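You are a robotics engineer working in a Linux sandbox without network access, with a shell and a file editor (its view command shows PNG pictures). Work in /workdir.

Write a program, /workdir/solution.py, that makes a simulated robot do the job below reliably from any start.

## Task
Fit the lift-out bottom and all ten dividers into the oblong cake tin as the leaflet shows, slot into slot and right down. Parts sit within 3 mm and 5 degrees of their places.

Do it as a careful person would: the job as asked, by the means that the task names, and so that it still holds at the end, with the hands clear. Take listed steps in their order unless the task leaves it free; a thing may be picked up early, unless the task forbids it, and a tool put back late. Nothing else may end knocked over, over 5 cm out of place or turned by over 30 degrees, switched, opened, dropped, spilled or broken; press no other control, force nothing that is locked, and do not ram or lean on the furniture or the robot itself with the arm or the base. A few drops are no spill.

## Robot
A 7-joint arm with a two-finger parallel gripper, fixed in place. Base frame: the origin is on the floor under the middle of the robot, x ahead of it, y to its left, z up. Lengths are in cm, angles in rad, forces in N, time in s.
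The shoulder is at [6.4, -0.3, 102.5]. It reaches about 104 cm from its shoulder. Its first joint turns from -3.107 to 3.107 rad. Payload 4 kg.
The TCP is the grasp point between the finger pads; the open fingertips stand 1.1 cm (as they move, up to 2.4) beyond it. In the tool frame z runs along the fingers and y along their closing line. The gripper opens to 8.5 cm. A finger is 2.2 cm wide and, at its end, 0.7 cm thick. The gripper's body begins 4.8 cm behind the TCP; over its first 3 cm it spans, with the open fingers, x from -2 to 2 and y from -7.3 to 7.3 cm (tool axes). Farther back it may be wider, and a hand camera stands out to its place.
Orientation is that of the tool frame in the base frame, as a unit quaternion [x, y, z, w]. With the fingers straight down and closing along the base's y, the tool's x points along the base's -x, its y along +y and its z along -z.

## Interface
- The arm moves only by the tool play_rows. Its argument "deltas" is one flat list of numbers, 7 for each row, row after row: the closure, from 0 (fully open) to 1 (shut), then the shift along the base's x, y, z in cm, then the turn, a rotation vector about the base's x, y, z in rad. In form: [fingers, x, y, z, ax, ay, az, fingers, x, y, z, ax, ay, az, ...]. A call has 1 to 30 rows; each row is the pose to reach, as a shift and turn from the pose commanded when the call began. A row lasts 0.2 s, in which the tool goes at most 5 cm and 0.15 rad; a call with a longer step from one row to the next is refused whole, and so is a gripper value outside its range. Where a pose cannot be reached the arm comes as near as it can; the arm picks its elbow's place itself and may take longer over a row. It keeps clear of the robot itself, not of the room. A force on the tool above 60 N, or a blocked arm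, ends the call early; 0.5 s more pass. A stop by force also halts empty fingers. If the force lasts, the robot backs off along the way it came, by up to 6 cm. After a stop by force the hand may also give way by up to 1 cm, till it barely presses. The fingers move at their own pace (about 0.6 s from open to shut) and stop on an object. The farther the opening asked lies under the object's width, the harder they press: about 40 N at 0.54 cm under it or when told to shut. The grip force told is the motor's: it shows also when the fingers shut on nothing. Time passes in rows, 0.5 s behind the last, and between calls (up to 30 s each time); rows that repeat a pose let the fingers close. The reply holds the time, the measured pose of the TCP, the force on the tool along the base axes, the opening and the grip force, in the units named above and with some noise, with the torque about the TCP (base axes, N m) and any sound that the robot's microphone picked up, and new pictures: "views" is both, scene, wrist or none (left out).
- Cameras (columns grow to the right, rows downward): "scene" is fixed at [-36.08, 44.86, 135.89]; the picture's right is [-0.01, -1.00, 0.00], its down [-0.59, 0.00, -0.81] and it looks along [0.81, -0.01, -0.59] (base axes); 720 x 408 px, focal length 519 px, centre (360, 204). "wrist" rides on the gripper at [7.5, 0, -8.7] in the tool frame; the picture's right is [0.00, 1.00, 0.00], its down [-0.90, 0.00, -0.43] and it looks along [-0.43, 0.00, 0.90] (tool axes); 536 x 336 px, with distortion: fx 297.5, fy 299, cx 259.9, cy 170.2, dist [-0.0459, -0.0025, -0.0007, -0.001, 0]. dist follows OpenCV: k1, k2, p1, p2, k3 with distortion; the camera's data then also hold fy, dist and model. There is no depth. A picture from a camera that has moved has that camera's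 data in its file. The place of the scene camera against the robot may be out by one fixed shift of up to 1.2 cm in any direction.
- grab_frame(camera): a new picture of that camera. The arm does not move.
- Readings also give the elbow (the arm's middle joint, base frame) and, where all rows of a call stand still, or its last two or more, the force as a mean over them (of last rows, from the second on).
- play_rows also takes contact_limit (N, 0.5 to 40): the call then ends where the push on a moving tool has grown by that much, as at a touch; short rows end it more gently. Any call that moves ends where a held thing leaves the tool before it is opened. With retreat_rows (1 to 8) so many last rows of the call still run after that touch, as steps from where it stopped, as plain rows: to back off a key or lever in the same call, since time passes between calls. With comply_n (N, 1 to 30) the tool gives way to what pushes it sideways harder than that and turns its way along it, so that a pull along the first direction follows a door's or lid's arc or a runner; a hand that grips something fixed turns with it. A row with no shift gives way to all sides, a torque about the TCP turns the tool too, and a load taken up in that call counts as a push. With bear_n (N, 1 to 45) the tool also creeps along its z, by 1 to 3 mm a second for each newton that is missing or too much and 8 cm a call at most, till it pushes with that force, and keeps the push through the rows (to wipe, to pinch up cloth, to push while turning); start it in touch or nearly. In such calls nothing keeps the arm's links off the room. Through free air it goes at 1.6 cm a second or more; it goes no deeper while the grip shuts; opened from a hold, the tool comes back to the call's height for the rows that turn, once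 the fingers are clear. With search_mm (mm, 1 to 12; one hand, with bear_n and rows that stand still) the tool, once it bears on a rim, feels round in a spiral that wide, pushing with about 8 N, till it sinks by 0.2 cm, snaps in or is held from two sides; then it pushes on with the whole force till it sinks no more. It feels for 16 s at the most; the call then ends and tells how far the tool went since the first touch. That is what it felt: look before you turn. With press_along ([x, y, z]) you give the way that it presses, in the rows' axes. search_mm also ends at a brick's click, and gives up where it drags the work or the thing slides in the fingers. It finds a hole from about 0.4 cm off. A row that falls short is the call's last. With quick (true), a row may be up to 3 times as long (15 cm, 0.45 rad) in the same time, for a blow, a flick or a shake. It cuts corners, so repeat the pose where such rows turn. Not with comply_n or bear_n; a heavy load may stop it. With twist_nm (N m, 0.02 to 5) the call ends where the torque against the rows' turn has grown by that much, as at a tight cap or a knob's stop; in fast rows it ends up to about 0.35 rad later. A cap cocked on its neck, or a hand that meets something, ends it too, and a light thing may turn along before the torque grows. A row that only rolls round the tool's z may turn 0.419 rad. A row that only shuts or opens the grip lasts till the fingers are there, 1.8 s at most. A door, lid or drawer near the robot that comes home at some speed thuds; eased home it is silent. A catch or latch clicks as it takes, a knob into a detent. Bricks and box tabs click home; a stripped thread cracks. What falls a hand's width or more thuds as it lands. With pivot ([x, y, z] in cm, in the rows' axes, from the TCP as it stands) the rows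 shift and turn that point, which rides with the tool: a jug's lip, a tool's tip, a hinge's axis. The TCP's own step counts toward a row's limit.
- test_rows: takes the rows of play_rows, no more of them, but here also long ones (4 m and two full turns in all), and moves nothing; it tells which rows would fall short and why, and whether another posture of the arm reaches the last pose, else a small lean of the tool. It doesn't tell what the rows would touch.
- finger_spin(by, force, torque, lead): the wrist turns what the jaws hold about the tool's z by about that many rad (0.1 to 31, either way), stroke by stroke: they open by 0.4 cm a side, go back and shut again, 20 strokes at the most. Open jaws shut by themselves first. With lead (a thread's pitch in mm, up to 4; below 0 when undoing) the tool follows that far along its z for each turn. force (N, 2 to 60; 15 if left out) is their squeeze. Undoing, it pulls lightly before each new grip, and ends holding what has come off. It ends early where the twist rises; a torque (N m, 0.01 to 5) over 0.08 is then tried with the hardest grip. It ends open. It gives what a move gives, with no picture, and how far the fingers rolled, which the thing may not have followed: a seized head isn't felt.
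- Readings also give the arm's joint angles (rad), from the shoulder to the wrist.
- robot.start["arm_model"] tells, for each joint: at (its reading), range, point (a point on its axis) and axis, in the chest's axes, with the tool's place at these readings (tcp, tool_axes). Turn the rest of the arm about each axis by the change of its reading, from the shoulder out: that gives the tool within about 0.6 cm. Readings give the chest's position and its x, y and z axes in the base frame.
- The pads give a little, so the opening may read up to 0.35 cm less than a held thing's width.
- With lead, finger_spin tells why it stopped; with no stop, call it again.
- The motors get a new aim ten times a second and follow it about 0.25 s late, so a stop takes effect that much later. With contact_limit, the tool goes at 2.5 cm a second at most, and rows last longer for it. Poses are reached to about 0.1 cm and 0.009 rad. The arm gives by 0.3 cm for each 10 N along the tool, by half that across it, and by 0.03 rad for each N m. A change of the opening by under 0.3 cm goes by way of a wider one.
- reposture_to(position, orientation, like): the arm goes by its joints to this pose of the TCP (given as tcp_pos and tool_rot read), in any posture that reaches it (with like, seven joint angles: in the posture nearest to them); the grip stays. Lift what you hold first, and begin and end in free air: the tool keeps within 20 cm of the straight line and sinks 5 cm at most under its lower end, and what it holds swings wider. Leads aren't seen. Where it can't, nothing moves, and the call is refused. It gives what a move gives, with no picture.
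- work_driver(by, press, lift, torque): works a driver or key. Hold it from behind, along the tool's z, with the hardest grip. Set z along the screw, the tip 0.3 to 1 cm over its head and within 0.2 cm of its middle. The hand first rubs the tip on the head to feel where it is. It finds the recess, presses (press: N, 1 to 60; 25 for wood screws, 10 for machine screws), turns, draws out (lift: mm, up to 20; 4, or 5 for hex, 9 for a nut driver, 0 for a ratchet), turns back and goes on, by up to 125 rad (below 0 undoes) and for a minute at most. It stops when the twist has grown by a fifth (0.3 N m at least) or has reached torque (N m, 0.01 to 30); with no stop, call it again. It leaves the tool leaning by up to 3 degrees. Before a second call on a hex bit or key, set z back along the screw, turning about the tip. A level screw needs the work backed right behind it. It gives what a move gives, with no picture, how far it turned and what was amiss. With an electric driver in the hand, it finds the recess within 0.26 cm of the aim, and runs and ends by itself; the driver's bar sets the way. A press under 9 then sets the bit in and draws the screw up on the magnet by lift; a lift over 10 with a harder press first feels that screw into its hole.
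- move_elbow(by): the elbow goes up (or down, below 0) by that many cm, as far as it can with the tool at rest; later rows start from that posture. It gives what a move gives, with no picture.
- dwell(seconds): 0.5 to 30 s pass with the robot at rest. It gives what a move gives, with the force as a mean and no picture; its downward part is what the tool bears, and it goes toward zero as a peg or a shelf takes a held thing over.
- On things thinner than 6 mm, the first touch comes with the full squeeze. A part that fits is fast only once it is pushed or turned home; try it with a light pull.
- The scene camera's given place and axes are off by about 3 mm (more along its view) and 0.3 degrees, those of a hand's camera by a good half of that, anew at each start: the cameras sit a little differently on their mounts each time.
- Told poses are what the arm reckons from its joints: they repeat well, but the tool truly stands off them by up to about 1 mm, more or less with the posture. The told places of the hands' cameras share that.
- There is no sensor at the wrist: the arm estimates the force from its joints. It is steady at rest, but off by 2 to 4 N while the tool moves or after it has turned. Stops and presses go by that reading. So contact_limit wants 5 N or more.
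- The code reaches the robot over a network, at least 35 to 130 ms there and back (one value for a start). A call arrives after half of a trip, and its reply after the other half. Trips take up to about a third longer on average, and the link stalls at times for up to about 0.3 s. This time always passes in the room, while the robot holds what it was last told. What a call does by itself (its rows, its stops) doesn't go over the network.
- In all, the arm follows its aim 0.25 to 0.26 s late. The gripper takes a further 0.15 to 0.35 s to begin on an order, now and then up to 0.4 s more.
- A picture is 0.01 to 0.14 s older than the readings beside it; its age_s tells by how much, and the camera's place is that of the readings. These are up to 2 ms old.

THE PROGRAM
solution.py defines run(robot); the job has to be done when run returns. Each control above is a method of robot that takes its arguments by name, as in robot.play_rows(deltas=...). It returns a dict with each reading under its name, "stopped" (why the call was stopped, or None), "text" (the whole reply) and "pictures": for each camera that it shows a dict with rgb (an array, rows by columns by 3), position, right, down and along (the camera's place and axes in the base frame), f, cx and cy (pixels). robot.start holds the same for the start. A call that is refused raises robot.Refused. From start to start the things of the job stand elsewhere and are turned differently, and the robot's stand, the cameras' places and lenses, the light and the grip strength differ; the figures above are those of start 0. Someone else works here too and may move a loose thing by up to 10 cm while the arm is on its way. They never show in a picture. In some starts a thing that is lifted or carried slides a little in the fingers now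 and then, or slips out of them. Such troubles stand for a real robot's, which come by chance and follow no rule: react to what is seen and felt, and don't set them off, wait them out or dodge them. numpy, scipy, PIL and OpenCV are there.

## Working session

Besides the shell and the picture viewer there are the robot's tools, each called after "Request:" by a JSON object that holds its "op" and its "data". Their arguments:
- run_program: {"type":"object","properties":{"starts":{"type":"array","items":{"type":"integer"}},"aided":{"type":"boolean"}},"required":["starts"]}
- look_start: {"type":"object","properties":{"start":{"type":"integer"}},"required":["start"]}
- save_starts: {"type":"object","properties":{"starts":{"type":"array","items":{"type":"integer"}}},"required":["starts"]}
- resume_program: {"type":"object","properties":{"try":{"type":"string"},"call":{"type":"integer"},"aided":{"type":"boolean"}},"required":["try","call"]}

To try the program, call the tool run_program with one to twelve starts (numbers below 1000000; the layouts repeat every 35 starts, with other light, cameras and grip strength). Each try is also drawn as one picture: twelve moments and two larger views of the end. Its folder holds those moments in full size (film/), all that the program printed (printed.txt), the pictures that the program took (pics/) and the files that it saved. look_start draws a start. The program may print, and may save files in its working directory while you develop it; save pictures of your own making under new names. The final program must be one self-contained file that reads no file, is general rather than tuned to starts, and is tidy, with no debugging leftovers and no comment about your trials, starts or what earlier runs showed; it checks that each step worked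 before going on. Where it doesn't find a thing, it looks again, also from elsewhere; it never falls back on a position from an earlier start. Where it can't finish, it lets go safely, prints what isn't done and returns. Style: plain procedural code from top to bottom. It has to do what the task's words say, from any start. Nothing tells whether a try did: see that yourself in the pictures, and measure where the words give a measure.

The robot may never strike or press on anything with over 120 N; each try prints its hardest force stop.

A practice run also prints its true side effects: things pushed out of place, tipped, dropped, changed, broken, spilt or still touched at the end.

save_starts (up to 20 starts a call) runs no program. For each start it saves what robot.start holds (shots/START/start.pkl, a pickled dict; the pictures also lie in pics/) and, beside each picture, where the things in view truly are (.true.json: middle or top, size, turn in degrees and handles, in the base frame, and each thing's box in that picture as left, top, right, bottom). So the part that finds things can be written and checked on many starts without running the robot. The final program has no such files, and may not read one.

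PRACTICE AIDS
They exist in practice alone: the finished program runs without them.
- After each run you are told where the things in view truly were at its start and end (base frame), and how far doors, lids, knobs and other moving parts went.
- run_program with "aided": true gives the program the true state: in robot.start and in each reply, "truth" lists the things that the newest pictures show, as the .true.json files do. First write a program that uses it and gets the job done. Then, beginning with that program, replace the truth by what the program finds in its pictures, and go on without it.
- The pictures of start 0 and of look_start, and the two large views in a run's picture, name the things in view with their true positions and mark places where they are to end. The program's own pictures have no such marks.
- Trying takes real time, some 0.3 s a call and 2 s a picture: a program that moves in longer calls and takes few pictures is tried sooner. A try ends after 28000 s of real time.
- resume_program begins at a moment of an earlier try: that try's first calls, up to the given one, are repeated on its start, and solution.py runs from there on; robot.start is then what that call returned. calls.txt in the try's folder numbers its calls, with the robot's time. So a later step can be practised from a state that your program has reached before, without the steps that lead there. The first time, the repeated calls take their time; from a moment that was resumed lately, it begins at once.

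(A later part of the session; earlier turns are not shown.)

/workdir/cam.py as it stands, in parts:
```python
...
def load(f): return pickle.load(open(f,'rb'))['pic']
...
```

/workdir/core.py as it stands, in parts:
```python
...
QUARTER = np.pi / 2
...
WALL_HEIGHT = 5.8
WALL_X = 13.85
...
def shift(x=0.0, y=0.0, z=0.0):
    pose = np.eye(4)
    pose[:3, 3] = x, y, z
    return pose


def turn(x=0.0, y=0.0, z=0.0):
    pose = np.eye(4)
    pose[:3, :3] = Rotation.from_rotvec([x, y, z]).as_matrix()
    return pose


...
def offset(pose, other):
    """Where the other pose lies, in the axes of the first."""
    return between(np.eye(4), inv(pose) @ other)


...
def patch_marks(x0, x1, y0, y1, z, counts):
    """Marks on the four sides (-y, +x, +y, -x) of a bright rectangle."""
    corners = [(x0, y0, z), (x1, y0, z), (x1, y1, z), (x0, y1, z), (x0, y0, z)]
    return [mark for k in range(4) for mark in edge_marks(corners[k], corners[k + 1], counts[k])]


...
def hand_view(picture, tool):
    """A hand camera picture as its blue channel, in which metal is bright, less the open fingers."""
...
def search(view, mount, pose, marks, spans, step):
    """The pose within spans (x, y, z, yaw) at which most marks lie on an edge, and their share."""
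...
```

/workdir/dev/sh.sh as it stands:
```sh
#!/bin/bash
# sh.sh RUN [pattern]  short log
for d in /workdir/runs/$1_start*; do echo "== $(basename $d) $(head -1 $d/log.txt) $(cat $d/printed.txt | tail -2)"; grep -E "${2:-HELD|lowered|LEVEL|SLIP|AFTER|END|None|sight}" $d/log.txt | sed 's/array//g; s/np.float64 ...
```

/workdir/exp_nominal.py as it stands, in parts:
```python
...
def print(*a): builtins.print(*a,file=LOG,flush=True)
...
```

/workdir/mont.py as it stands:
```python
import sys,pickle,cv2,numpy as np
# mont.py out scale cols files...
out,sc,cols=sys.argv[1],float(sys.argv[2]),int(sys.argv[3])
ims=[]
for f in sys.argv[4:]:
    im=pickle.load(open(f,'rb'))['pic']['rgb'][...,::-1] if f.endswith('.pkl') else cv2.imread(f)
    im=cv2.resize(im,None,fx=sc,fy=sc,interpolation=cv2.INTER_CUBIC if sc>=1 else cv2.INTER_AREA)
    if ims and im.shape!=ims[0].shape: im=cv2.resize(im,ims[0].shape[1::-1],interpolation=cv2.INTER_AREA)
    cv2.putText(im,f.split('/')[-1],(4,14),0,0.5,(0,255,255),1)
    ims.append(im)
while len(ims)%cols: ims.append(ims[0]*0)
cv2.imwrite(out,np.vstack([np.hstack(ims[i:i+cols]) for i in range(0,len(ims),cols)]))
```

```bash
cd /workdir && cp core.py dev/core_v2.py; dev/sh.sh 018 'lowered (0.[3-9]|[1-9]|F)|LEVEL|SLIP|AFTER|None|press (-0.[2-9]|0.[1-9]|-1|1)|HELD.*\), [-0-9.]*, [4-9]\)' | sed 's/The bottom and all.*//'; cat > dev/stat.py <<'EOF'
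import sys,glob,re,numpy as np
np.set_printoptions(suppress=True,precision=2,floatmode='fixed',linewidth=200)
L=[];S=[]
for f in sorted(glob.glob(f'/workdir/runs/{sys.argv[1]}_start*/log.txt')):
    l=[];s=[];prev=''
    ff=None
    for line in open(f):
        if 'sight' in line: prev='L'
        if 'ff' in line and 'None' not in line and ff is None: ff=line.split()[-1]
        m=re.search(r'HELD \(array\(\[(.*?)\]\)',line)
        if m: (l if prev=='L' else s).append([float(x) for x in m[1].split(',')]); prev=''
    if l and s: print(f.split('/')[-2],'ff',ff,'long',np.mean(l,0),'short',np.mean(s,0),'max',np.abs(s).max(0))
    L+=l;S+=s
print('long',np.mean(L,0),np.std(L,0),np.abs(L).max(0)); print('short',np.mean(S,0),np.std(S,0),np.abs(S).max(0))
EOF
python3 dev/stat.py 018
```

```text
== 018_start11 STAND -8 56.5 
  press 0.57 call 6
  lowered 2.20 call 102
  LEVELLED dz 0.01 call 107
== 018_start12 STAND 2 66.5 
  HELD (([-0.03, -0.03,  0.03]), 0.0, 6) b true [0.07 0.07] -45.0
== 018_start13 STAND 7 66.5 
  press 0.10 call 6
  HELD (([-0.06, -0.04, -0.07]), 0.0, 5) b true [ 0.14 -0.00] -45.0
  HELD (([ 0.00,  0.09, -0.29]), 0.0, 4) b true [0.00 0.00] -45.0
  HELD (([-0.06,  0.01, -0.47]), 0.0, 5) b true [0.07 0.07] -45.0
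  lowered 3.33 call 203
  LEVELLED dz 0.11 call 208
== 018_start15 STAND 7 56.5 
  press 0.20 call 6
== 018_start16 STAND 2 66.5 
  HELD (([-0.00,  0.02, -0.05]), 0.0, 6) b true [0.07 0.07] -45.0
== 018_start18 STAND 2 56.5 
  HELD (([-0.05,  0.06, -0.33]), 0.0, 4) b true [0.07 0.07] -45.0
  lowered 3.35 call 100
  LEVELLED dz 0.09 call 105
  HELD (([-0.02, -0.06, -0.43]), -1.0, 5) b true [0.00 0.14] -45.0
  HELD (([ 0.04, -0.04, -0.36]), -1.0, 4) b true [0.00 0.14] -45.0
== 018_start19 STAND 7 66.5 
  press 0.15 call 6
  HELD (([-0.07,  0.09, -0.02]), 0.0, 6) b true [0.07 0.07] -45.0
  lowered 3.74 call 118
  LEVELLED dz -0.02 call 123
  lowered 3.68 call 126
  LEVELLED dz 0.04 call 131
  lowered 3.85 call 136
  LEVELLED dz -0.05 call 141
  lowered 3.65 call 208
  LEVELLED dz -0.00 call 213
== 018_start20 STAND 2 61.5 
SLIP call 117 t 239.6 since grip 3.2 tcp [25.34 -8.91 86.71] stopped in row 5: the held thing left the tool; the commanded pose is now the measured one
   AFTER [('sh', ([23.81, -9.10, 76.20]), -45.0, 4)]
  HELD (([-0.05,  0.07, -0.42]), 0.0, 4) b true [0.07 0.07] -45.0
  lowered 3.52 call 160
  LEVELLED dz 0.18 call 165
== 018_start21 STAND 2 51.5 
== 018_start25 STAND 12 56.5 
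  press 0.10 call 6
  HELD (([-0.04,  0.01, -0.32]), 0.0, 4) b true [-0.14  0.14] -45.0
  lowered 3.46 call 182
  LEVELLED dz 0.17 call 187
SLIP call 202 t 429.0 since grip 1.2 tcp [25.30 13.57 80.70] None
   AFTER []
SLIP call 211 t 444.5 since grip 2.8 tcp [25.30 13.55 86.65] None
   AFTER []
== 018_start26 STAND -3 61.5 
  press 0.35 call 6
== 018_start28 STAND -3 56.5 
  press 0.11 call 6
018_start11 ff 14.7 long [-0.04  0.01 -0.00] short [-0.10  0.03 -0.05] max [0.12 0.18 0.27]
018_start12 ff 37.6 long [-0.06 -0.02 -0.00] short [-0.02 -0.18  0.00] max [0.08 0.26 0.09]
018_start13 ff 24.2 long [-0.07  0.02 -0.03] short [-0.04 -0.05 -0.12] max [0.06 0.11 0.47]
018_start15 ff 33.4 long [ 0.01 -0.03  0.00] short [-0.12 -0.06 -0.01] max [0.19 0.12 0.09]
018_start16 ff 25.5 long [-0.02 -0.05 -0.02] short [ 0.03 -0.11  0.02] max [0.08 0.16 0.09]
018_start18 ff 24.2 long [ 0.00 -0.05 -0.01] short [-0.02 -0.03 -0.19] max [0.06 0.15 0.43]
018_start19 ff 38.6 long [-0.04  0.04 -0.06] short [-0.10  0.16  0.00] max [0.18 0.26 0.04]
018_start20 ff 31.2 long [-0.06 -0.10  0.01] short [-0.04  0.01 -0.06] max [0.12 0.08 0.42]
018_start21 ff 19.2 long [-0.04 -0.01 -0.00] short [-0.02 -0.04 -0.04] max [0.05 0.11 0.30]
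018_start25 ff 28.1 long [-0.09  0.03 -0.01] short [-0.07 -0.02 -0.06] max [0.14 0.10 0.32]
018_start26 ff 26.4 long [ 0.03  0.03 -0.03] short [ 0.11 -0.07 -0.01] max [0.15 0.12 0.04]
018_start28 ff 21.5 long [-0.01 -0.03 -0.05] short [-0.07 -0.09  0.02] max [0.11 0.16 0.09]
long [-0.03 -0.01 -0.02] [0.05 0.06 0.05] [0.13 0.14 0.13]
short [-0.04 -0.03 -0.04] [0.07 0.10 0.12] [0.19 0.26 0.47]
```

```bash
cd /workdir && python3 mont.py /tmp/m.png 0.7 3 $(ls runs/018_start{11,12,13,19,21,26}/pinch*.pkl); cat > dev/pinch_ev.py <<'EOF'
import sys,glob,pickle; sys.path.insert(0,'/workdir')
from core import *
np.set_printoptions(suppress=True,precision=2,floatmode='fixed',linewidth=200)
M=np.array(patch_marks(4,13,-7.8,7.8,0.2-WALL_HEIGHT,(0,0,12,0)))
for f in sorted(glob.glob(sys.argv[1])):
    d=pickle.load(open(f,'rb')); v=hand_view(d['pic'],d['tool']); b=d['sheet']@turn(z=-QUARTER)@shift(-WALL_X)
    out=[]
    for off in (0,-3,-1.5,-0.8,0.8,1.5,3):
        p,s=search(v,d['mount'],b@shift(y=off),M,(0,0.3,0,0),0.1); out+=[s]
        if off==0: e=offset(b,p)[1]
    print(f[5:],'%.2f'%e,np.array(out))
EOF
python3 dev/pinch_ev.py 'runs/018*/pinch*.pkl'
```

```text
018_start11/pinch18.pkl -0.20 [1.00 0.05 0.04 0.04 0.08 0.00 0.00]
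018_start12/pinch15.pkl -0.10 [1.00 0.06 0.04 0.04 0.01 0.00 0.00]
018_start13/pinch15.pkl -0.10 [1.00 0.06 0.04 0.04 0.05 0.00 0.00]
018_start15/pinch15.pkl -0.00 [1.00 0.06 0.05 0.05 0.06 0.00 0.00]
018_start16/pinch15.pkl -0.10 [1.00 0.06 0.04 0.05 0.01 0.00 0.00]
018_start18/pinch15.pkl -0.10 [1.00 0.06 0.04 0.06 0.00 0.00 0.00]
018_start19/pinch17.pkl -0.10 [1.00 0.06 0.05 0.05 0.10 0.00 0.00]
018_start20/pinch18.pkl 0.00 [1.00 0.06 0.04 0.04 0.01 0.00 0.00]
018_start21/pinch15.pkl -0.10 [1.00 0.06 0.04 0.04 0.04 0.00 0.00]
018_start25/pinch15.pkl -0.10 [1.00 0.06 0.06 0.05 0.06 0.00 0.00]
018_start26/pinch15.pkl 0.00 [1.00 0.06 0.04 0.04 0.09 0.00 0.00]
018_start28/pinch15.pkl -0.10 [1.00 0.06 0.06 0.05 0.09 0.00 0.00]
```

View /tmp/m.png

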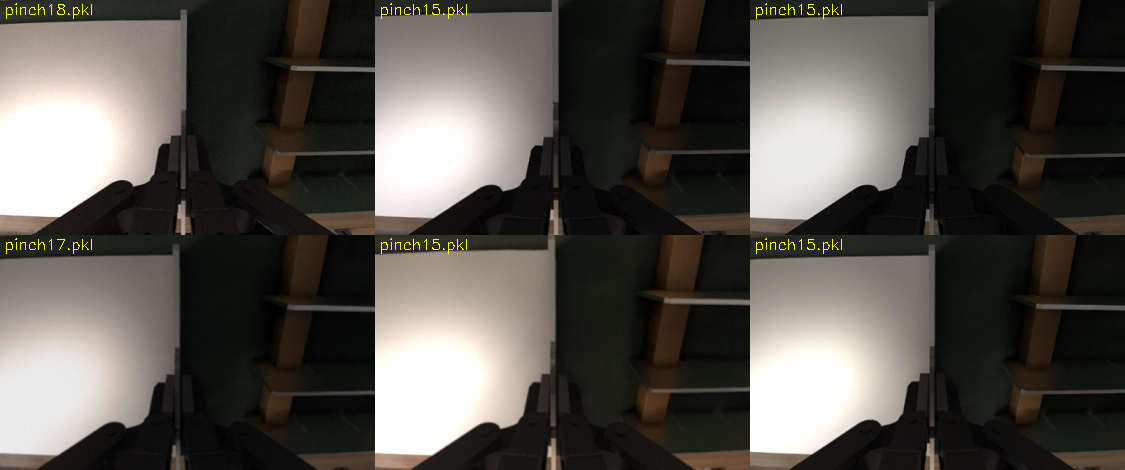

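```bash
cd /workdir && wc -l core.py && sed -n 1,330p core.py
```

```text
672 core.py
"""Fit the lift-out bottom and the ten dividers into the oblong cake tin.

Lengths are in cm, angles in rad, poses are 4 x 4 matrices with z up. The tin's
pose is the middle of its rim, with x towards the rack of short dividers and y
away from the robot. The bottom's pose lies between the tops of its end walls.
A sheet's pose is the middle of its top edge, with x towards the hand camera.
"""
import itertools
from types import SimpleNamespace

import cv2
import numpy as np
from numpy.linalg import inv, norm
from scipy.optimize import least_squares
from scipy.spatial.transform import Rotation

QUARTER = np.pi / 2

# The robot.
SHOULDER = np.array([6.0, 0.0, 102.5])
WRIST_TO_TCP = 30.95
WRIST_REACH = 73.2
FINGERTIP = 2.4                   # beyond the TCP, with the fingers shut
OPEN, NARROW, LOOSE, SHUT = 0.0, 0.8, 0.86, 1.0
TOUCH = 8.0                       # N

# The kit.
TIN_DEPTH = 4.1
TIN_ON_BOARD = (-3.0, 8.3, 4.4)
WALL_HEIGHT = 5.8
WALL_X = 13.85
WALL_SLOTS = 3.9 * np.arange(1, -2, -1)
LONG_SLOTS = 3.5 * np.arange(-3, 4)
DIVIDER_UNDER_WALL = 1.6
CARRY = 7.5                       # a divider is carried this high over its seat
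SEATED = 0.25                     # a part that stands higher is not right down


class Unfinished(Exception):
    """The job cannot go on."""


class Slipped(Exception):
    """The fingers are empty although they should hold a part."""


# ---------------------------------------------------------------- poses

def shift(x=0.0, y=0.0, z=0.0):
    pose = np.eye(4)
    pose[:3, 3] = x, y, z
    return pose


def turn(x=0.0, y=0.0, z=0.0):
    pose = np.eye(4)
    pose[:3, :3] = Rotation.from_rotvec([x, y, z]).as_matrix()
    return pose


def place(pose, points):
    return points @ pose[:3, :3].T + pose[:3, 3]


def between(start, goal):
    """The shift and the rotation vector that lead from one pose to another."""
    rotation = Rotation.from_matrix(goal[:3, :3] @ start[:3, :3].T)
    return np.r_[goal[:3, 3] - start[:3, 3], rotation.as_rotvec()]


def advance(pose, step):
    moved = turn(*step[3:]) @ pose
    moved[:3, 3] = pose[:3, 3] + step[:3]
    return moved


def offset(pose, other):
    """Where the other pose lies, in the axes of the first."""
    return between(np.eye(4), inv(pose) @ other)


def raised(pose, height):
    return shift(z=height) @ pose


# ---------------------------------------------------------------- models

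def edge_marks(start, end, count):
    """Marks (a point, the way to the dark side) on a level edge that is bright on its left."""
    start, end = np.array(start, float), np.array(end, float)
    dark = np.cross(end - start, [0, 0, 1]) / norm(end - start)
    return [(start + (end - start) * (k + 0.5) / count, dark) for k in range(count)]


def patch_marks(x0, x1, y0, y1, z, counts):
    """Marks on the four sides (-y, +x, +y, -x) of a bright rectangle."""
    corners = [(x0, y0, z), (x1, y0, z), (x1, y1, z), (x0, y1, z), (x0, y0, z)]
    return [mark for k in range(4) for mark in edge_marks(corners[k], corners[k + 1], counts[k])]


def lands(half_length, slots):
    """The stretches of a top edge between the mouths of its slots."""
    mouths = [slot + side for slot in sorted(slots) for side in (-0.35, 0.35)]
    return np.reshape([-half_length, *mouths, half_length], (-1, 2))


RIM_MARKS = np.array(patch_marks(-14.5, 14.5, -8.35, 8.35, 0, (24, 14, 24, 14)))
WALL_MARKS = np.array([mark for a, b in lands(7.55, WALL_SLOTS)
                       for mark in patch_marks(WALL_X - 0.1, WALL_X + 0.1, a, b, 0, (1, 4, 1, 0))
                       + patch_marks(-WALL_X - 0.1, -WALL_X + 0.1, a, b, 0, (1, 0, 1, 4))])
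PLATE_MARKS = np.array(patch_marks(-13, 13, -7.8, 7.8, 0.2 - WALL_HEIGHT, (16, 0, 16, 0)))
BOTTOM_MARKS = np.concatenate([WALL_MARKS, PLATE_MARKS])
END_RIM_MARKS = RIM_MARKS[RIM_MARKS[:, 1, 0] < -0.5]
END_WALL_MARKS = WALL_MARKS[WALL_MARKS[:, 0, 0] < 0]
MOUTH_MARKS = np.array(patch_marks(7.35, 7.9, -0.1, 0.1, 0, (3, 0, 3, 0))
                       + patch_marks(7.35, 6.65, -0.05, 0.05, 0, (0, 2, 0, 4)))

LONG = SimpleNamespace(
    name="long divider",
    marks=np.array([mark for a, b in lands(13.75, LONG_SLOTS)
                    for mark in patch_marks(a, b, -0.1, 0.1, 0, (3, 1, 3, 1))]),
    racks=[shift(x, 0, 4) @ turn(z=QUARTER) for x in (-21.4, -25.6, -29.8)],
    seats=[shift(0, y, -DIVIDER_UNDER_WALL) @ turn(z=2 * QUARTER) for y in WALL_SLOTS],
    slant=(0.07, 0.045),
    stages=((3.9, 0.07, 0.045), (1.35, 0.07, 0.045), (1.3, -0.15, 0.045), (1.2, -0.15, 0),
            (-0.15, 0, 0)),
    nudges=((0, 0), (0, 0), (0, 0.12), (0, -0.12), (0, 0)))
SHORT = SimpleNamespace(
    name="short divider",
    marks=np.array(patch_marks(-7.72, 7.72, -0.1, 0.1, 0, (12, 1, 12, 1))),
    racks=[shift(23.5, y, 4) for y in 4.5 * np.arange(-3, 4)],
    seats=[shift(x, 0, -DIVIDER_UNDER_WALL) @ turn(z=QUARTER) for x in LONG_SLOTS],
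    slant=(0, 0),
    stages=((-0.15, 0, 0),),
    nudges=((0, 0), (0, 0), (0.3, 0), (-0.3, 0), (0, 0.2), (0, -0.2), (0, 0)))


def board_pattern(x, y):
    """How green the board looks from above: table and rack bars below 0, bare metal 0."""
    def box(mid_x, mid_y, half_x, half_y):
        return (abs(x - mid_x) < half_x) & (abs(y - mid_y) < half_y)

    pattern = np.where(box(0, 0, 32, 18), 1.0, -0.7)
    pattern[box(-3, 8.3, 14.3, 8.2) | box(-3, -10, 14, 7.8)] = 0
    pattern[box(-25.6, 9, 5.5, 1) | box(-25.6, -9, 5.5, 1)] = -0.3
    pattern[box(17.5, 0, 1, 15) | box(29.5, 0, 1, 15)] = -0.3
    used = box(0, 0, 35, 21)
    pattern = (pattern - pattern[used].mean()) * used
    return (pattern / np.sum(pattern ** 2)).astype(np.float32)


# ---------------------------------------------------------------- seeing

def camera_pose(picture):
    camera = shift(*picture["position"])
    camera[:3, :3] = np.transpose([picture["right"], picture["down"], picture["along"]])
    return camera


def sample(picture, image, points):
    """The image's values at points given in the camera's axes; NaN where it does not see them."""
    x, y = points[..., 0] / points[..., 2], points[..., 1] / points[..., 2]
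    k1, k2, p1, p2, k3 = picture.get("dist", np.zeros(5))
    r2 = x * x + y * y
    scale = 1 + r2 * (k1 + r2 * (k2 + r2 * k3))
    col = picture["f"] * (x * scale + 2 * p1 * x * y + p2 * (r2 + 2 * x * x)) + picture["cx"] - 0.5
    row = (picture.get("fy", picture["f"]) * (y * scale + 2 * p2 * x * y + p1 * (r2 + 2 * y * y))
           + picture["cy"] - 0.5)
    col[(points[..., 2] <= 0) | (r2 > 2)] = -9
    return cv2.remap(image, col.astype(np.float32), row.astype(np.float32), cv2.INTER_LINEAR,
                     borderValue=np.nan)


def match_board(picture):
    """The board's rough pose from its colours in one picture, and how well they match."""
    red, green, blue = cv2.split(cv2.GaussianBlur(picture["rgb"].astype(np.float32), (0, 0), 1.5))
    greenness = (green - red) / (red + green + blue + 30)
    greenness = np.clip((greenness - np.median(greenness)) / 0.08, -1, 1)
    x, y = np.meshgrid(*[np.arange(-42, 42.1, 1.5)] * 2)
    patterns = {yaw: board_pattern(x * np.cos(yaw) + y * np.sin(yaw), y * np.cos(yaw) - x * np.sin(yaw))
                for yaw in np.radians(np.arange(-180, 180, 3))}
    x, y = np.meshgrid(*[np.arange(-120, 120.1, 1.5)] * 2)
    best, board = -1.0, None
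    for z in np.arange(58.0, 98.0, 3.0):
        points = place(inv(camera_pose(picture)), np.dstack([x, y, np.full_like(x, z)]))
        plan = np.nan_to_num(sample(picture, greenness, points))
        for yaw, pattern in patterns.items():
            faces_robot = y * np.cos(yaw) - x * np.sin(yaw) > 0
            score = cv2.filter2D(plan, -1, pattern, borderType=cv2.BORDER_CONSTANT) * faces_robot
            at = np.unravel_index(score.argmax(), score.shape)
            if score[at] > best:
                # The pattern is seen at about the height of the things on the board.
                best, board = score[at], shift(x[at], y[at], z - 3) @ turn(z=yaw)
    return board, best


def hand_view(picture, tool):
    """A hand camera picture as its blue channel, in which metal is bright, less the open fingers."""
    blue = cv2.GaussianBlur(picture["rgb"][..., 2].astype(np.float32), (0, 0), 0.6)
    finger = np.array([(100, 245), (100, 212), (135, 212), (280, 320), (280, 340), (120, 340)])
    for side in (-1, 1):
        cv2.fillPoly(blue, [(finger * [side, 1] + [picture["cx"], 0]).astype(np.int32)], np.nan)
    return SimpleNamespace(picture=picture, blue=blue, tool=tool,
                           camera=inv(tool) @ camera_pose(picture))


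def into_camera(view, mount):
    """Takes the base frame into the camera's axes; mount is the camera's error on the hand."""
    return inv(view.tool @ mount @ view.camera)


def search(view, mount, pose, marks, spans, step):
    """The pose within spans (x, y, z, yaw) at which most marks lie on an edge, and their share."""
    steps = step * np.array([1, 1, 2, 1 / np.abs(marks[:, 0]).max()])
    *axes, yaws = [size * np.arange(-int(span / size), int(span / size) + 1)
                   for span, size in zip(spans, steps)]
    slides = np.array(list(itertools.product(*axes)))
    seen = into_camera(view, mount) @ pose
    best, found = -2.0, pose
    for yaw in yaws:
        sides = [place(turn(z=yaw), marks[:, 0] + side * marks[:, 1]) for side in (-step, step)]
        light, dark = [sample(view.picture, view.blue, place(seen, slides[:, None] + points))
                       for points in sides]
        score = np.nan_to_num(np.clip(5 * (light - dark) / (light + dark + 20), -1, 1)).mean(axis=1)
        if score.max() > best:
            best, found = score.max(), pose @ shift(*slides[score.argmax()]) @ turn(z=yaw)
    return found, best


def sight_edges(view, mount, pose, marks, reach):
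    """For the marks with an edge within reach: the plane through it and the camera, and its distance."""
    seen = into_camera(view, mount) @ pose
    across = np.arange(-reach - 0.08, reach + 0.09, 0.02)
    level = sample(view.picture, view.blue, place(seen, marks[:, :1] + marks[:, 1:] * across[:, None]))
    visible = np.isfinite(level).all(axis=1)
    marks, level = marks[visible], level[visible]
    fall = level[:, :-8] - level[:, 8:]
    near_peak = abs(np.arange(fall.shape[1]) - fall.argmax(axis=1)[:, None]) < 6
    weight = np.clip(fall - 0.7 * fall.max(axis=1, keepdims=True), 0, None) * near_peak + 1e-9
    distance = weight @ across[4:-4] / weight.sum(axis=1)
    planes = np.cross(place(seen, marks[:, 0] + marks[:, 1] * distance[:, None]),
                      np.cross(marks[:, 1], [0, 0, 1]) @ seen[:3, :3].T)
    planes /= norm(planes, axis=1, keepdims=True)
    clear = fall.max(axis=1) > 0.1 * (level.mean(axis=1) + 10)
    return SimpleNamespace(points=marks[clear, 0], planes=planes[clear], distance=distance[clear],
                           visible=visible.sum())


def refine(views, mount, pose, marks, reach, play, mount_play=(0,) * 6):
    """Fit a pose, and the mount if given play, to the edges; also the share of marks that agree."""
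    play = np.r_[play, mount_play]
    free = play > 0

    def unpack(values):
        change = np.zeros(12)
        change[free] = values * play[free]
        return (pose @ advance(np.eye(4), change[:6]), mount @ advance(np.eye(4), change[6:]))

    def misses(values, sights):
        part, camera = unpack(values)
        gaps = [np.sum(place(into_camera(view, camera) @ part, sight.points) * sight.planes, axis=1)
                for view, sight in zip(views, sights)]
        return np.concatenate([0.3 * values, np.concatenate(gaps) / 0.04])

    values = np.zeros(free.sum())
    for near in np.linspace(reach, 0.2, 4):
        part, camera = unpack(values)
        sights = [sight_edges(view, camera, part, marks, near) for view in views]
        values = least_squares(misses, values, args=(sights,), loss="cauchy").x
    agree = sum(np.sum(abs(sight.distance) < 0.1) for sight in sights)
    visible = max(sum(sight.visible for sight in sights), len(marks) / 2)
    return *unpack(values), agree / visible


LEVEL = (1, 1, 0, 0, 0, 0.05)
ANY_HEIGHT = (1, 1, 1, 0, 0, 0.05)
UNTURNED = (1, 1, 0, 0, 0, 0)


def locate(job, view, guess, marks, spans, step, play):
    """A thing's pose near the guess, or None if the view does not show it there."""
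    pose, score = search(view, job.mount, guess, marks, spans, step)
    pose, _, agree = refine([view], job.mount, pose, marks, 0.15 + step, play)
    return pose if score > 0.45 and agree > 0.6 else None


# ---------------------------------------------------------------- moving

def note_reading(job, reading):
    job.reading = reading
    job.tool = shift(*reading["tcp_pos"])
    job.tool[:3, :3] = Rotation.from_quat(reading["tool_rot"]).as_matrix()


def move(job, goal, fingers, stride=4.0, rests=1, **options):
    """One straight move. The arm's aim is tracked from the readings."""
    step = between(job.aim, goal)
    count = int(max(norm(step[:3]) / stride, norm(step[3:]) / 0.14)) + 1
    count = min(count, 30 - rests)
    rows = np.outer(np.minimum(np.arange(1, count + rests + 1) / count, 1), step)
    rows = np.c_[np.full(len(rows), fingers), rows]
    note_reading(job, job.robot.play_rows(deltas=rows.ravel().tolist(), **options))
    if job.reading["stopped"]:
        job.aim = job.tool
    elif "contact_limit" in options:
        job.aim = goal
    else:
        job.aim = advance(goal, 0.6 * between(goal, job.tool))
    if job.holding and fingers == SHUT and job.reading["opening"] < 0.08:
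        job.holding = False
        raise Slipped


def travel(job, goal, fingers, **options):
    """A move through free air, checked for having arrived."""
    for _ in range(2):
        move(job, goal, fingers, **options)
        if norm(between(job.tool, goal)[:3]) < 1.0:
            return
    raise Unfinished(f"the arm did not get where it should ({job.reading['stopped']})")


def trim(job, goal, fingers):
    """Take out what friction in the joints leaves of an error."""
    for _ in range(3):
        error = offset(goal, job.tool)
        if norm(error[:2]) < 0.06 and abs(error[5]) < 0.0045:
            return
        move(job, goal, fingers)
```

```bash
cd /workdir && sed -n 330,760p core.py
```

```text
def feel(job, goal, fingers, stride=0.4):
    """Go slowly, until something is touched; returns how far above the goal the tool ended."""
    move(job, goal, fingers, stride=stride, contact_limit=TOUCH)
    return job.tool[2, 3] - goal[2, 3]


def stretch(tool):
    return norm(tool[:3, 3] - WRIST_TO_TCP * tool[:3, 2] - SHOULDER)


def lean_into_reach(pivot, hold, axis, spare=0.0):
    """The tool's pose pivot @ hold, leaned about the axis through the pivot as little as needed."""
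    for angle in np.arange(0, 0.6, 0.002):
        tool = min((advance(pivot, np.r_[0, 0, 0, axis * side]) @ hold for side in (angle, -angle)),
                   key=stretch)
        if stretch(tool) < WRIST_REACH - spare:
            return tool
    raise Unfinished("a part is out of reach")


def point_at(spot, standoff, spare):
    """The tool pointing down at a spot, with the camera on the side of the spot's x axis."""
    axis = np.cross(spot[:3, 3] - SHOULDER, [0, 0, 1])
    return lean_into_reach(spot, shift(z=standoff) @ turn(x=np.pi), axis / norm(axis), spare)


def look_at(job, spot, standoff):
    travel(job, point_at(spot, standoff, 1.5), OPEN, rests=3, views="wrist")
    return hand_view(job.reading["pictures"]["wrist"], job.tool)


def press_on(job, spot, above, below):
    """Press the shut fingertips down at a spot; returns how far above it they met something."""
    tool = point_at(spot, FINGERTIP, 0.8)
    travel(job, raised(tool, above), SHUT, rests=3)
    height = feel(job, raised(tool, -below), SHUT, stride=0.35) - below
    lowest_corner = 1.1 * abs(tool[2, 0]) + 0.35 * abs(tool[2, 1])
    travel(job, raised(tool, above + 3), SHUT, stride=2.0)
    return height - lowest_corner


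def pinch(along, depth, tilt):
    """The tool's pose on a sheet, with the fingertips' middle at a depth under its top edge."""
    return shift(along, 0, -depth) @ turn(x=np.pi) @ turn(y=tilt) @ shift(z=-FINGERTIP)


def on_sheet(sheet, hold, pivot_depth):
    """The tool's pose that holds a sheet there, rolled with it a little if the reach is short."""
    return lean_into_reach(sheet @ shift(z=-pivot_depth), shift(z=pivot_depth) @ hold, sheet[:3, 0])


def take(job, sheet, hold):
    """Pinch a standing sheet; returns the hold as it came out, or None if nothing was caught."""
    goal = on_sheet(sheet, hold, 3.3)
    above = on_sheet(raised(sheet, 6), hold, 3.3)
    travel(job, above, NARROW)
    if feel(job, goal, NARROW, stride=0.5) < 0.3:
        trim(job, goal, NARROW)
        error = offset(goal, job.tool)
        move(job, goal, SHUT, rests=5)
        if 0.08 < job.reading["opening"] < 0.4:
            job.holding = True
            return hold @ shift(error[0], 0, error[2]) @ turn(y=error[4])
        move(job, goal, NARROW, rests=4)
    travel(job, above, NARROW, stride=1.0)
    return None


def let_go(job, rise):
    move(job, job.aim, LOOSE, rests=4)
    job.holding = False
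    travel(job, raised(job.aim, rise), LOOSE, stride=1.5)


# ---------------------------------------------------------------- the tin

def approach(job, goal):
    """Go to a pose by the joints, into a posture that leaves the wrist room to turn both ways."""
    bearing = np.arctan2(*(goal[:3, 3] - SHOULDER)[[1, 0]])
    wrist = (np.arctan2(goal[1, 0], goal[0, 0]) - bearing + np.pi) % (2 * np.pi) - np.pi
    try:
        note_reading(job, job.robot.reposture_to(
            position=goal[:3, 3].tolist(),
            orientation=Rotation.from_matrix(goal[:3, :3]).as_quat().tolist(),
            like=[bearing, 0.5, 0.0, 1.0, 0.0, 1.5, wrist]))
        job.aim = job.tool
    except job.robot.Refused:
        travel(job, goal, OPEN)


def find_tin(job):
    """Find the board in the scene picture, then the tin in the hand camera's."""
    picture = job.robot.start["pictures"]["scene"]
    for swing, standoff in ((0.5, 32), (-1.0, 38), (0.5, 27), (0.0, 35)):
        board, score = match_board(picture)
        if score > 0.22:
            tin = board @ shift(*TIN_ON_BOARD)
            spot = tin @ shift(y=6) @ turn(z=QUARTER)
            approach(job, point_at(spot, standoff, 1.5))
            tin, _ = search(look_at(job, spot, standoff), job.mount, tin, RIM_MARKS, (6, 6, 5, 0.09), 0.4)
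            view = look_at(job, tin @ shift(y=2) @ turn(z=QUARTER), 22)
            tin = locate(job, view, tin, RIM_MARKS, (1.5, 1.5, 2, 0.04), 0.25, ANY_HEIGHT)
            if tin is not None:
                return tin
        travel(job, shift(*SHOULDER) @ turn(z=swing) @ shift(*-SHOULDER) @ job.aim, OPEN)
        picture = job.robot.grab_frame(camera="scene")["pictures"]["scene"]
    raise Unfinished("the tin was not found")


def survey_tin(job):
    """Feel the tin's floor and view its rim from three sides: its pose and the camera's error."""
    for _ in range(3):
        tin = find_tin(job)
        error = press_on(job, tin @ shift(z=-TIN_DEPTH) @ turn(z=QUARTER), 7.0, 2.0)
        if abs(error) > 1.5:
            continue
        tin = raised(tin, error)
        views = [look_at(job, tin @ turn(z=side * QUARTER), 19) for side in (0, 1, 2)]
        mount = np.eye(4)
        for _ in range(2):
            tin, mount, agree = refine(views, mount, tin, RIM_MARKS, 0.4, LEVEL,
                                       (0.1, 0.1, 0.2, 0.001, 0.001, 0))
        if agree > 0.6:
            job.tin, job.mount = tin, mount
            job.board = tin @ inv(shift(*TIN_ON_BOARD))
            return
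    raise Unfinished("the tin could not be measured")


def bottom_in_tin(job):
    """Measure tin and bottom anew; True if the bottom lies flat on the tin's floor."""
    for standoff in (15, 19):
        view = look_at(job, job.tin @ shift(y=0.8) @ turn(z=QUARTER), standoff)
        seat = raised(job.tin, WALL_HEIGHT - TIN_DEPTH)
        bottom = locate(job, view, seat, WALL_MARKS, (0.5, 0.5, 0, 0.02), 0.1, LEVEL)
        if bottom is not None:
            free = refine([view], job.mount, bottom, WALL_MARKS, 0.4, (1, 1, 1, 0.02, 0.02, 0.05))[0]
            if abs(offset(seat, free)[2]) < 0.5:
                job.bottom = bottom
                return True
    return False


# ---------------------------------------------------------------- the bottom

def find_bottom(job):
    """The bottom's pose on the board, from far and then from close by; None if it is not seen."""
    usual = job.board @ shift(-3, -10, WALL_HEIGHT)
    for ahead, standoff in ((8, 30), (0, 30), (4, 36)):
        view = look_at(job, usual @ shift(y=ahead) @ turn(z=QUARTER), standoff)
        bottom, _ = search(view, job.mount, usual, BOTTOM_MARKS, (12, 11, 0, 0.6), 0.4)
        view = look_at(job, bottom @ turn(z=QUARTER), 14)
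        bottom = locate(job, view, bottom, BOTTOM_MARKS, (1, 1, 0, 0.05), 0.12, LEVEL)
        if bottom is not None:
            return bottom
    return None


def entry_pose(job, height, back, far, near, roll, pitch):
    """The held wall's pose: its foot's height over the rim, and how far both ends lie aside."""
    foot = job.tin @ shift(WALL_X + back, near, height)
    slant = turn(z=(near - far) / (2 * WALL_X)) @ turn(y=-pitch) @ turn(x=roll)
    return foot @ slant @ shift(z=WALL_HEIGHT) @ turn(z=QUARTER)


def lower_bottom(job, hold):
    """Put the bottom in corner by corner, each against the tin before the next; True if all went in."""
    start = entry_pose(job, 5.0, 0.6, 0.5, 0.3, 0.085, 0.07) @ hold
    travel(job, start, SHUT, stride=1.2)
    trim(job, start, SHUT)
    for stage in ((2.2, 0.6, 0.5, 0.3, 0.085, 0.07), (2.1, 0.6, -0.3, 0.3, 0.085, 0.07),
                  (1.2, 0.6, -0.3, 0.3, 0.06, 0.07), (1.1, -0.3, -0.2, 0.3, 0.06, 0.06),
                  (0.0, -0.3, -0.2, 0.3, 0.06, 0.03), (0.0, -0.3, -0.2, -0.3, 0.06, 0.03),
                  (-0.7, -0.2, -0.15, -0.2, 0.0, 0.03), (-1.3, 0.0, 0.0, 0.0, 0.0, 0.03)):
        if feel(job, entry_pose(job, *stage) @ hold, SHUT, stride=0.3) > 0.7:
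            travel(job, entry_pose(job, 8.0, 0.3, 0, 0, 0, 0) @ hold, SHUT, stride=0.7)
            return False
    return True


def fit_bottom(job):
    for _ in range(5):
        bottom = find_bottom(job)
        if bottom is None:
            continue
        wall = bottom @ shift(WALL_X) @ turn(z=QUARTER)
        hold = take(job, wall, pinch(0, 4.2, 0.06))
        if hold is None:
            continue
        try:
            travel(job, raised(wall, 9.0) @ hold, SHUT, stride=1.0)
            if not lower_bottom(job, hold):
                travel(job, raised(wall, 12.0) @ hold, SHUT, stride=1.2)
                feel(job, wall @ hold, SHUT)
            let_go(job, 7)
        except Slipped:
            travel(job, raised(job.aim, 5), LOOSE)
        if bottom_in_tin(job):
            return
    raise Unfinished("the bottom does not lie in the tin")


# ---------------------------------------------------------------- the dividers

def find_divider(job, kind, racks):
    """The pose of the next divider that stands in its rack; empty places are struck off the list."""
    while racks:
        guess = job.board @ racks[0]
        for aside in (2.0, -2.0):
            view = look_at(job, guess @ shift(y=aside), 14)
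            rough, _ = search(view, job.mount, guess, kind.marks, (0, 1.2, 0, 0.03), 0.1)
            sheet = locate(job, view, rough, kind.marks, (3.0, 0.2, 0, 0.01), 0.1, LEVEL)
            if sheet is not None:
                return sheet
        racks.pop(0)
    return None


def choose_hold(kind, sheet, seat):
    """A long divider is held at its middle, a short one beside it, where the fingers fit a cell."""
    if kind is LONG:
        return pinch(0, 2.0, 0)
    for tilt in np.arange(0.1, 0.53, 0.01):
        depth = 2.0 - 1.35 * tilt
        hold = pinch(1.95 + (depth + 1.1 * np.sin(tilt)) * np.tan(tilt) / 2, depth, tilt)
        if max(stretch(raised(sheet, 2) @ hold), stretch(raised(seat, 7) @ hold)) < WRIST_REACH:
            break
    return hold


def sight_long(job, slots, hold):
    """Look past a held long divider at the end wall; tin, bottom and hold as this one view shows them."""
    travel(job, on_sheet(job.bottom @ slots @ shift(8.3, 0, CARRY), hold, 1.0), SHUT, rests=3,
           views="wrist")
    view = hand_view(job.reading["pictures"]["wrist"], job.tool)
    sheet = locate(job, view, job.tool @ inv(hold), MOUTH_MARKS, (0.6, 0.25, 0, 0), 0.05, UNTURNED)
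    tin = locate(job, view, job.tin, END_RIM_MARKS, (0.35, 0, 0, 0), 0.06, UNTURNED)
    if sheet is not None and tin is not None:
        middle = job.bottom @ shift(offset(job.bottom, tin)[0])
        bottom = locate(job, view, middle, END_WALL_MARKS, (0.3, 0.4, 0, 0), 0.06, UNTURNED)
        if bottom is not None:
            return tin, bottom, inv(sheet) @ job.tool
    return job.tin, job.bottom, hold


def lower_divider(job, kind, seat, hold, low):
    """Lower a held divider through its stages, the end at low (1 or -1) first; returns the height left."""
    corner = shift(low * WALL_X, 0, -2)

    def tool(height, back, pitch):
        slanted = corner @ turn(y=low * pitch) @ inv(corner)
        return on_sheet(seat @ shift(-low * back, 0, height) @ slanted, hold, 1.0)

    start = tool(CARRY - 1, *kind.slant)
    travel(job, start, SHUT)
    trim(job, start, SHUT)
    for stage in kind.stages:
        left = feel(job, tool(*stage), SHUT, stride=0.3)
        if left > 0.95:
            break
    return stage[0] + left


def level_divider(job, seat, hold):
    """Stand a held divider on the bare board, which levels it; returns the hold as it then is."""
    spot = job.board @ shift(-3, -10, 4) @ turn(z=offset(job.board, seat)[5])
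    travel(job, on_sheet(raised(seat, CARRY + 1), hold, 1.0), SHUT, stride=1.0)
    travel(job, raised(spot, CARRY + 1.5) @ hold, SHUT)
    travel(job, raised(spot, 3.5) @ hold, SHUT, stride=2.0)
    move(job, raised(spot, -1.5) @ hold, SHUT, stride=0.3, contact_limit=12)
    hold = raised(hold, job.tool[2, 3] - (spot @ hold)[2, 3])
    travel(job, raised(spot, CARRY + 1.5) @ hold, SHUT, stride=1.5)
    return hold


def insert_divider(job, kind, slots, hold):
    """Work a held divider down into its slots; returns its seat, or None if it does not go in."""
    for count, nudge in enumerate(kind.nudges):
        if count:
            hold = level_divider(job, job.bottom @ slots, hold)
        tin, bottom, hold = sight_long(job, slots, hold) if kind is LONG else (job.tin, job.bottom, hold)
        room = offset(bottom @ slots, tin)[0]
        seat = bottom @ slots @ shift(*nudge) @ shift(room / 2 if kind is SHORT else 0)
        if lower_divider(job, kind, seat, hold, np.sign(room)) < 0.8:
            return seat
    return None


def height_in_seat(job, seat):
    """Press a divider home with the fingertips; returns how far above its seat its top edge is."""
    spot = job.bottom @ turn(z=QUARTER)
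    spot[:3, 3] = (seat @ shift(1.75, 0.22))[:3, 3]
    return press_on(job, spot, 2.0, 1.0)


def fit_divider(job, kind, racks, slots):
    sheet = None
    for _ in range(6):
        if sheet is None:
            sheet = find_divider(job, kind, racks)
        if sheet is None:
            raise Unfinished(f"no {kind.name} was found")
        hold = take(job, sheet, choose_hold(kind, sheet, job.bottom @ slots))
        if hold is None:
            sheet = None
            continue
        try:
            travel(job, on_sheet(raised(sheet, 2), hold, 3.3), SHUT, stride=1.0)
            travel(job, on_sheet(raised(sheet, 8), hold, 3.3), SHUT, stride=1.5)
            seat = insert_divider(job, kind, slots, hold)
        except Slipped:
            travel(job, raised(job.aim, 3), LOOSE)
            sheet = None
            continue
        let_go(job, 3.5)
        if seat is None:
            break
        height = height_in_seat(job, seat)
        if -0.45 < height < SEATED:
            racks.pop(0)
            return
        sheet = raised(seat, max(height, 0))
    raise Unfinished(f"a {kind.name} could not be fitted")


def run(robot):
    job = SimpleNamespace(robot=robot, mount=np.eye(4), holding=False)
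    note_reading(job, robot.start)
    job.aim = job.tool
    try:
        survey_tin(job)
        fit_bottom(job)
        for kind in (LONG, SHORT):
            racks = list(kind.racks)
            for slots in kind.seats:
                fit_divider(job, kind, racks, slots)
                if not bottom_in_tin(job):
                    raise Unfinished("the bottom is no longer seen in the tin")
        print("The bottom and all ten dividers are in the tin.")
    except Unfinished as reason:
        print(f"Not finished: {reason}.")
```

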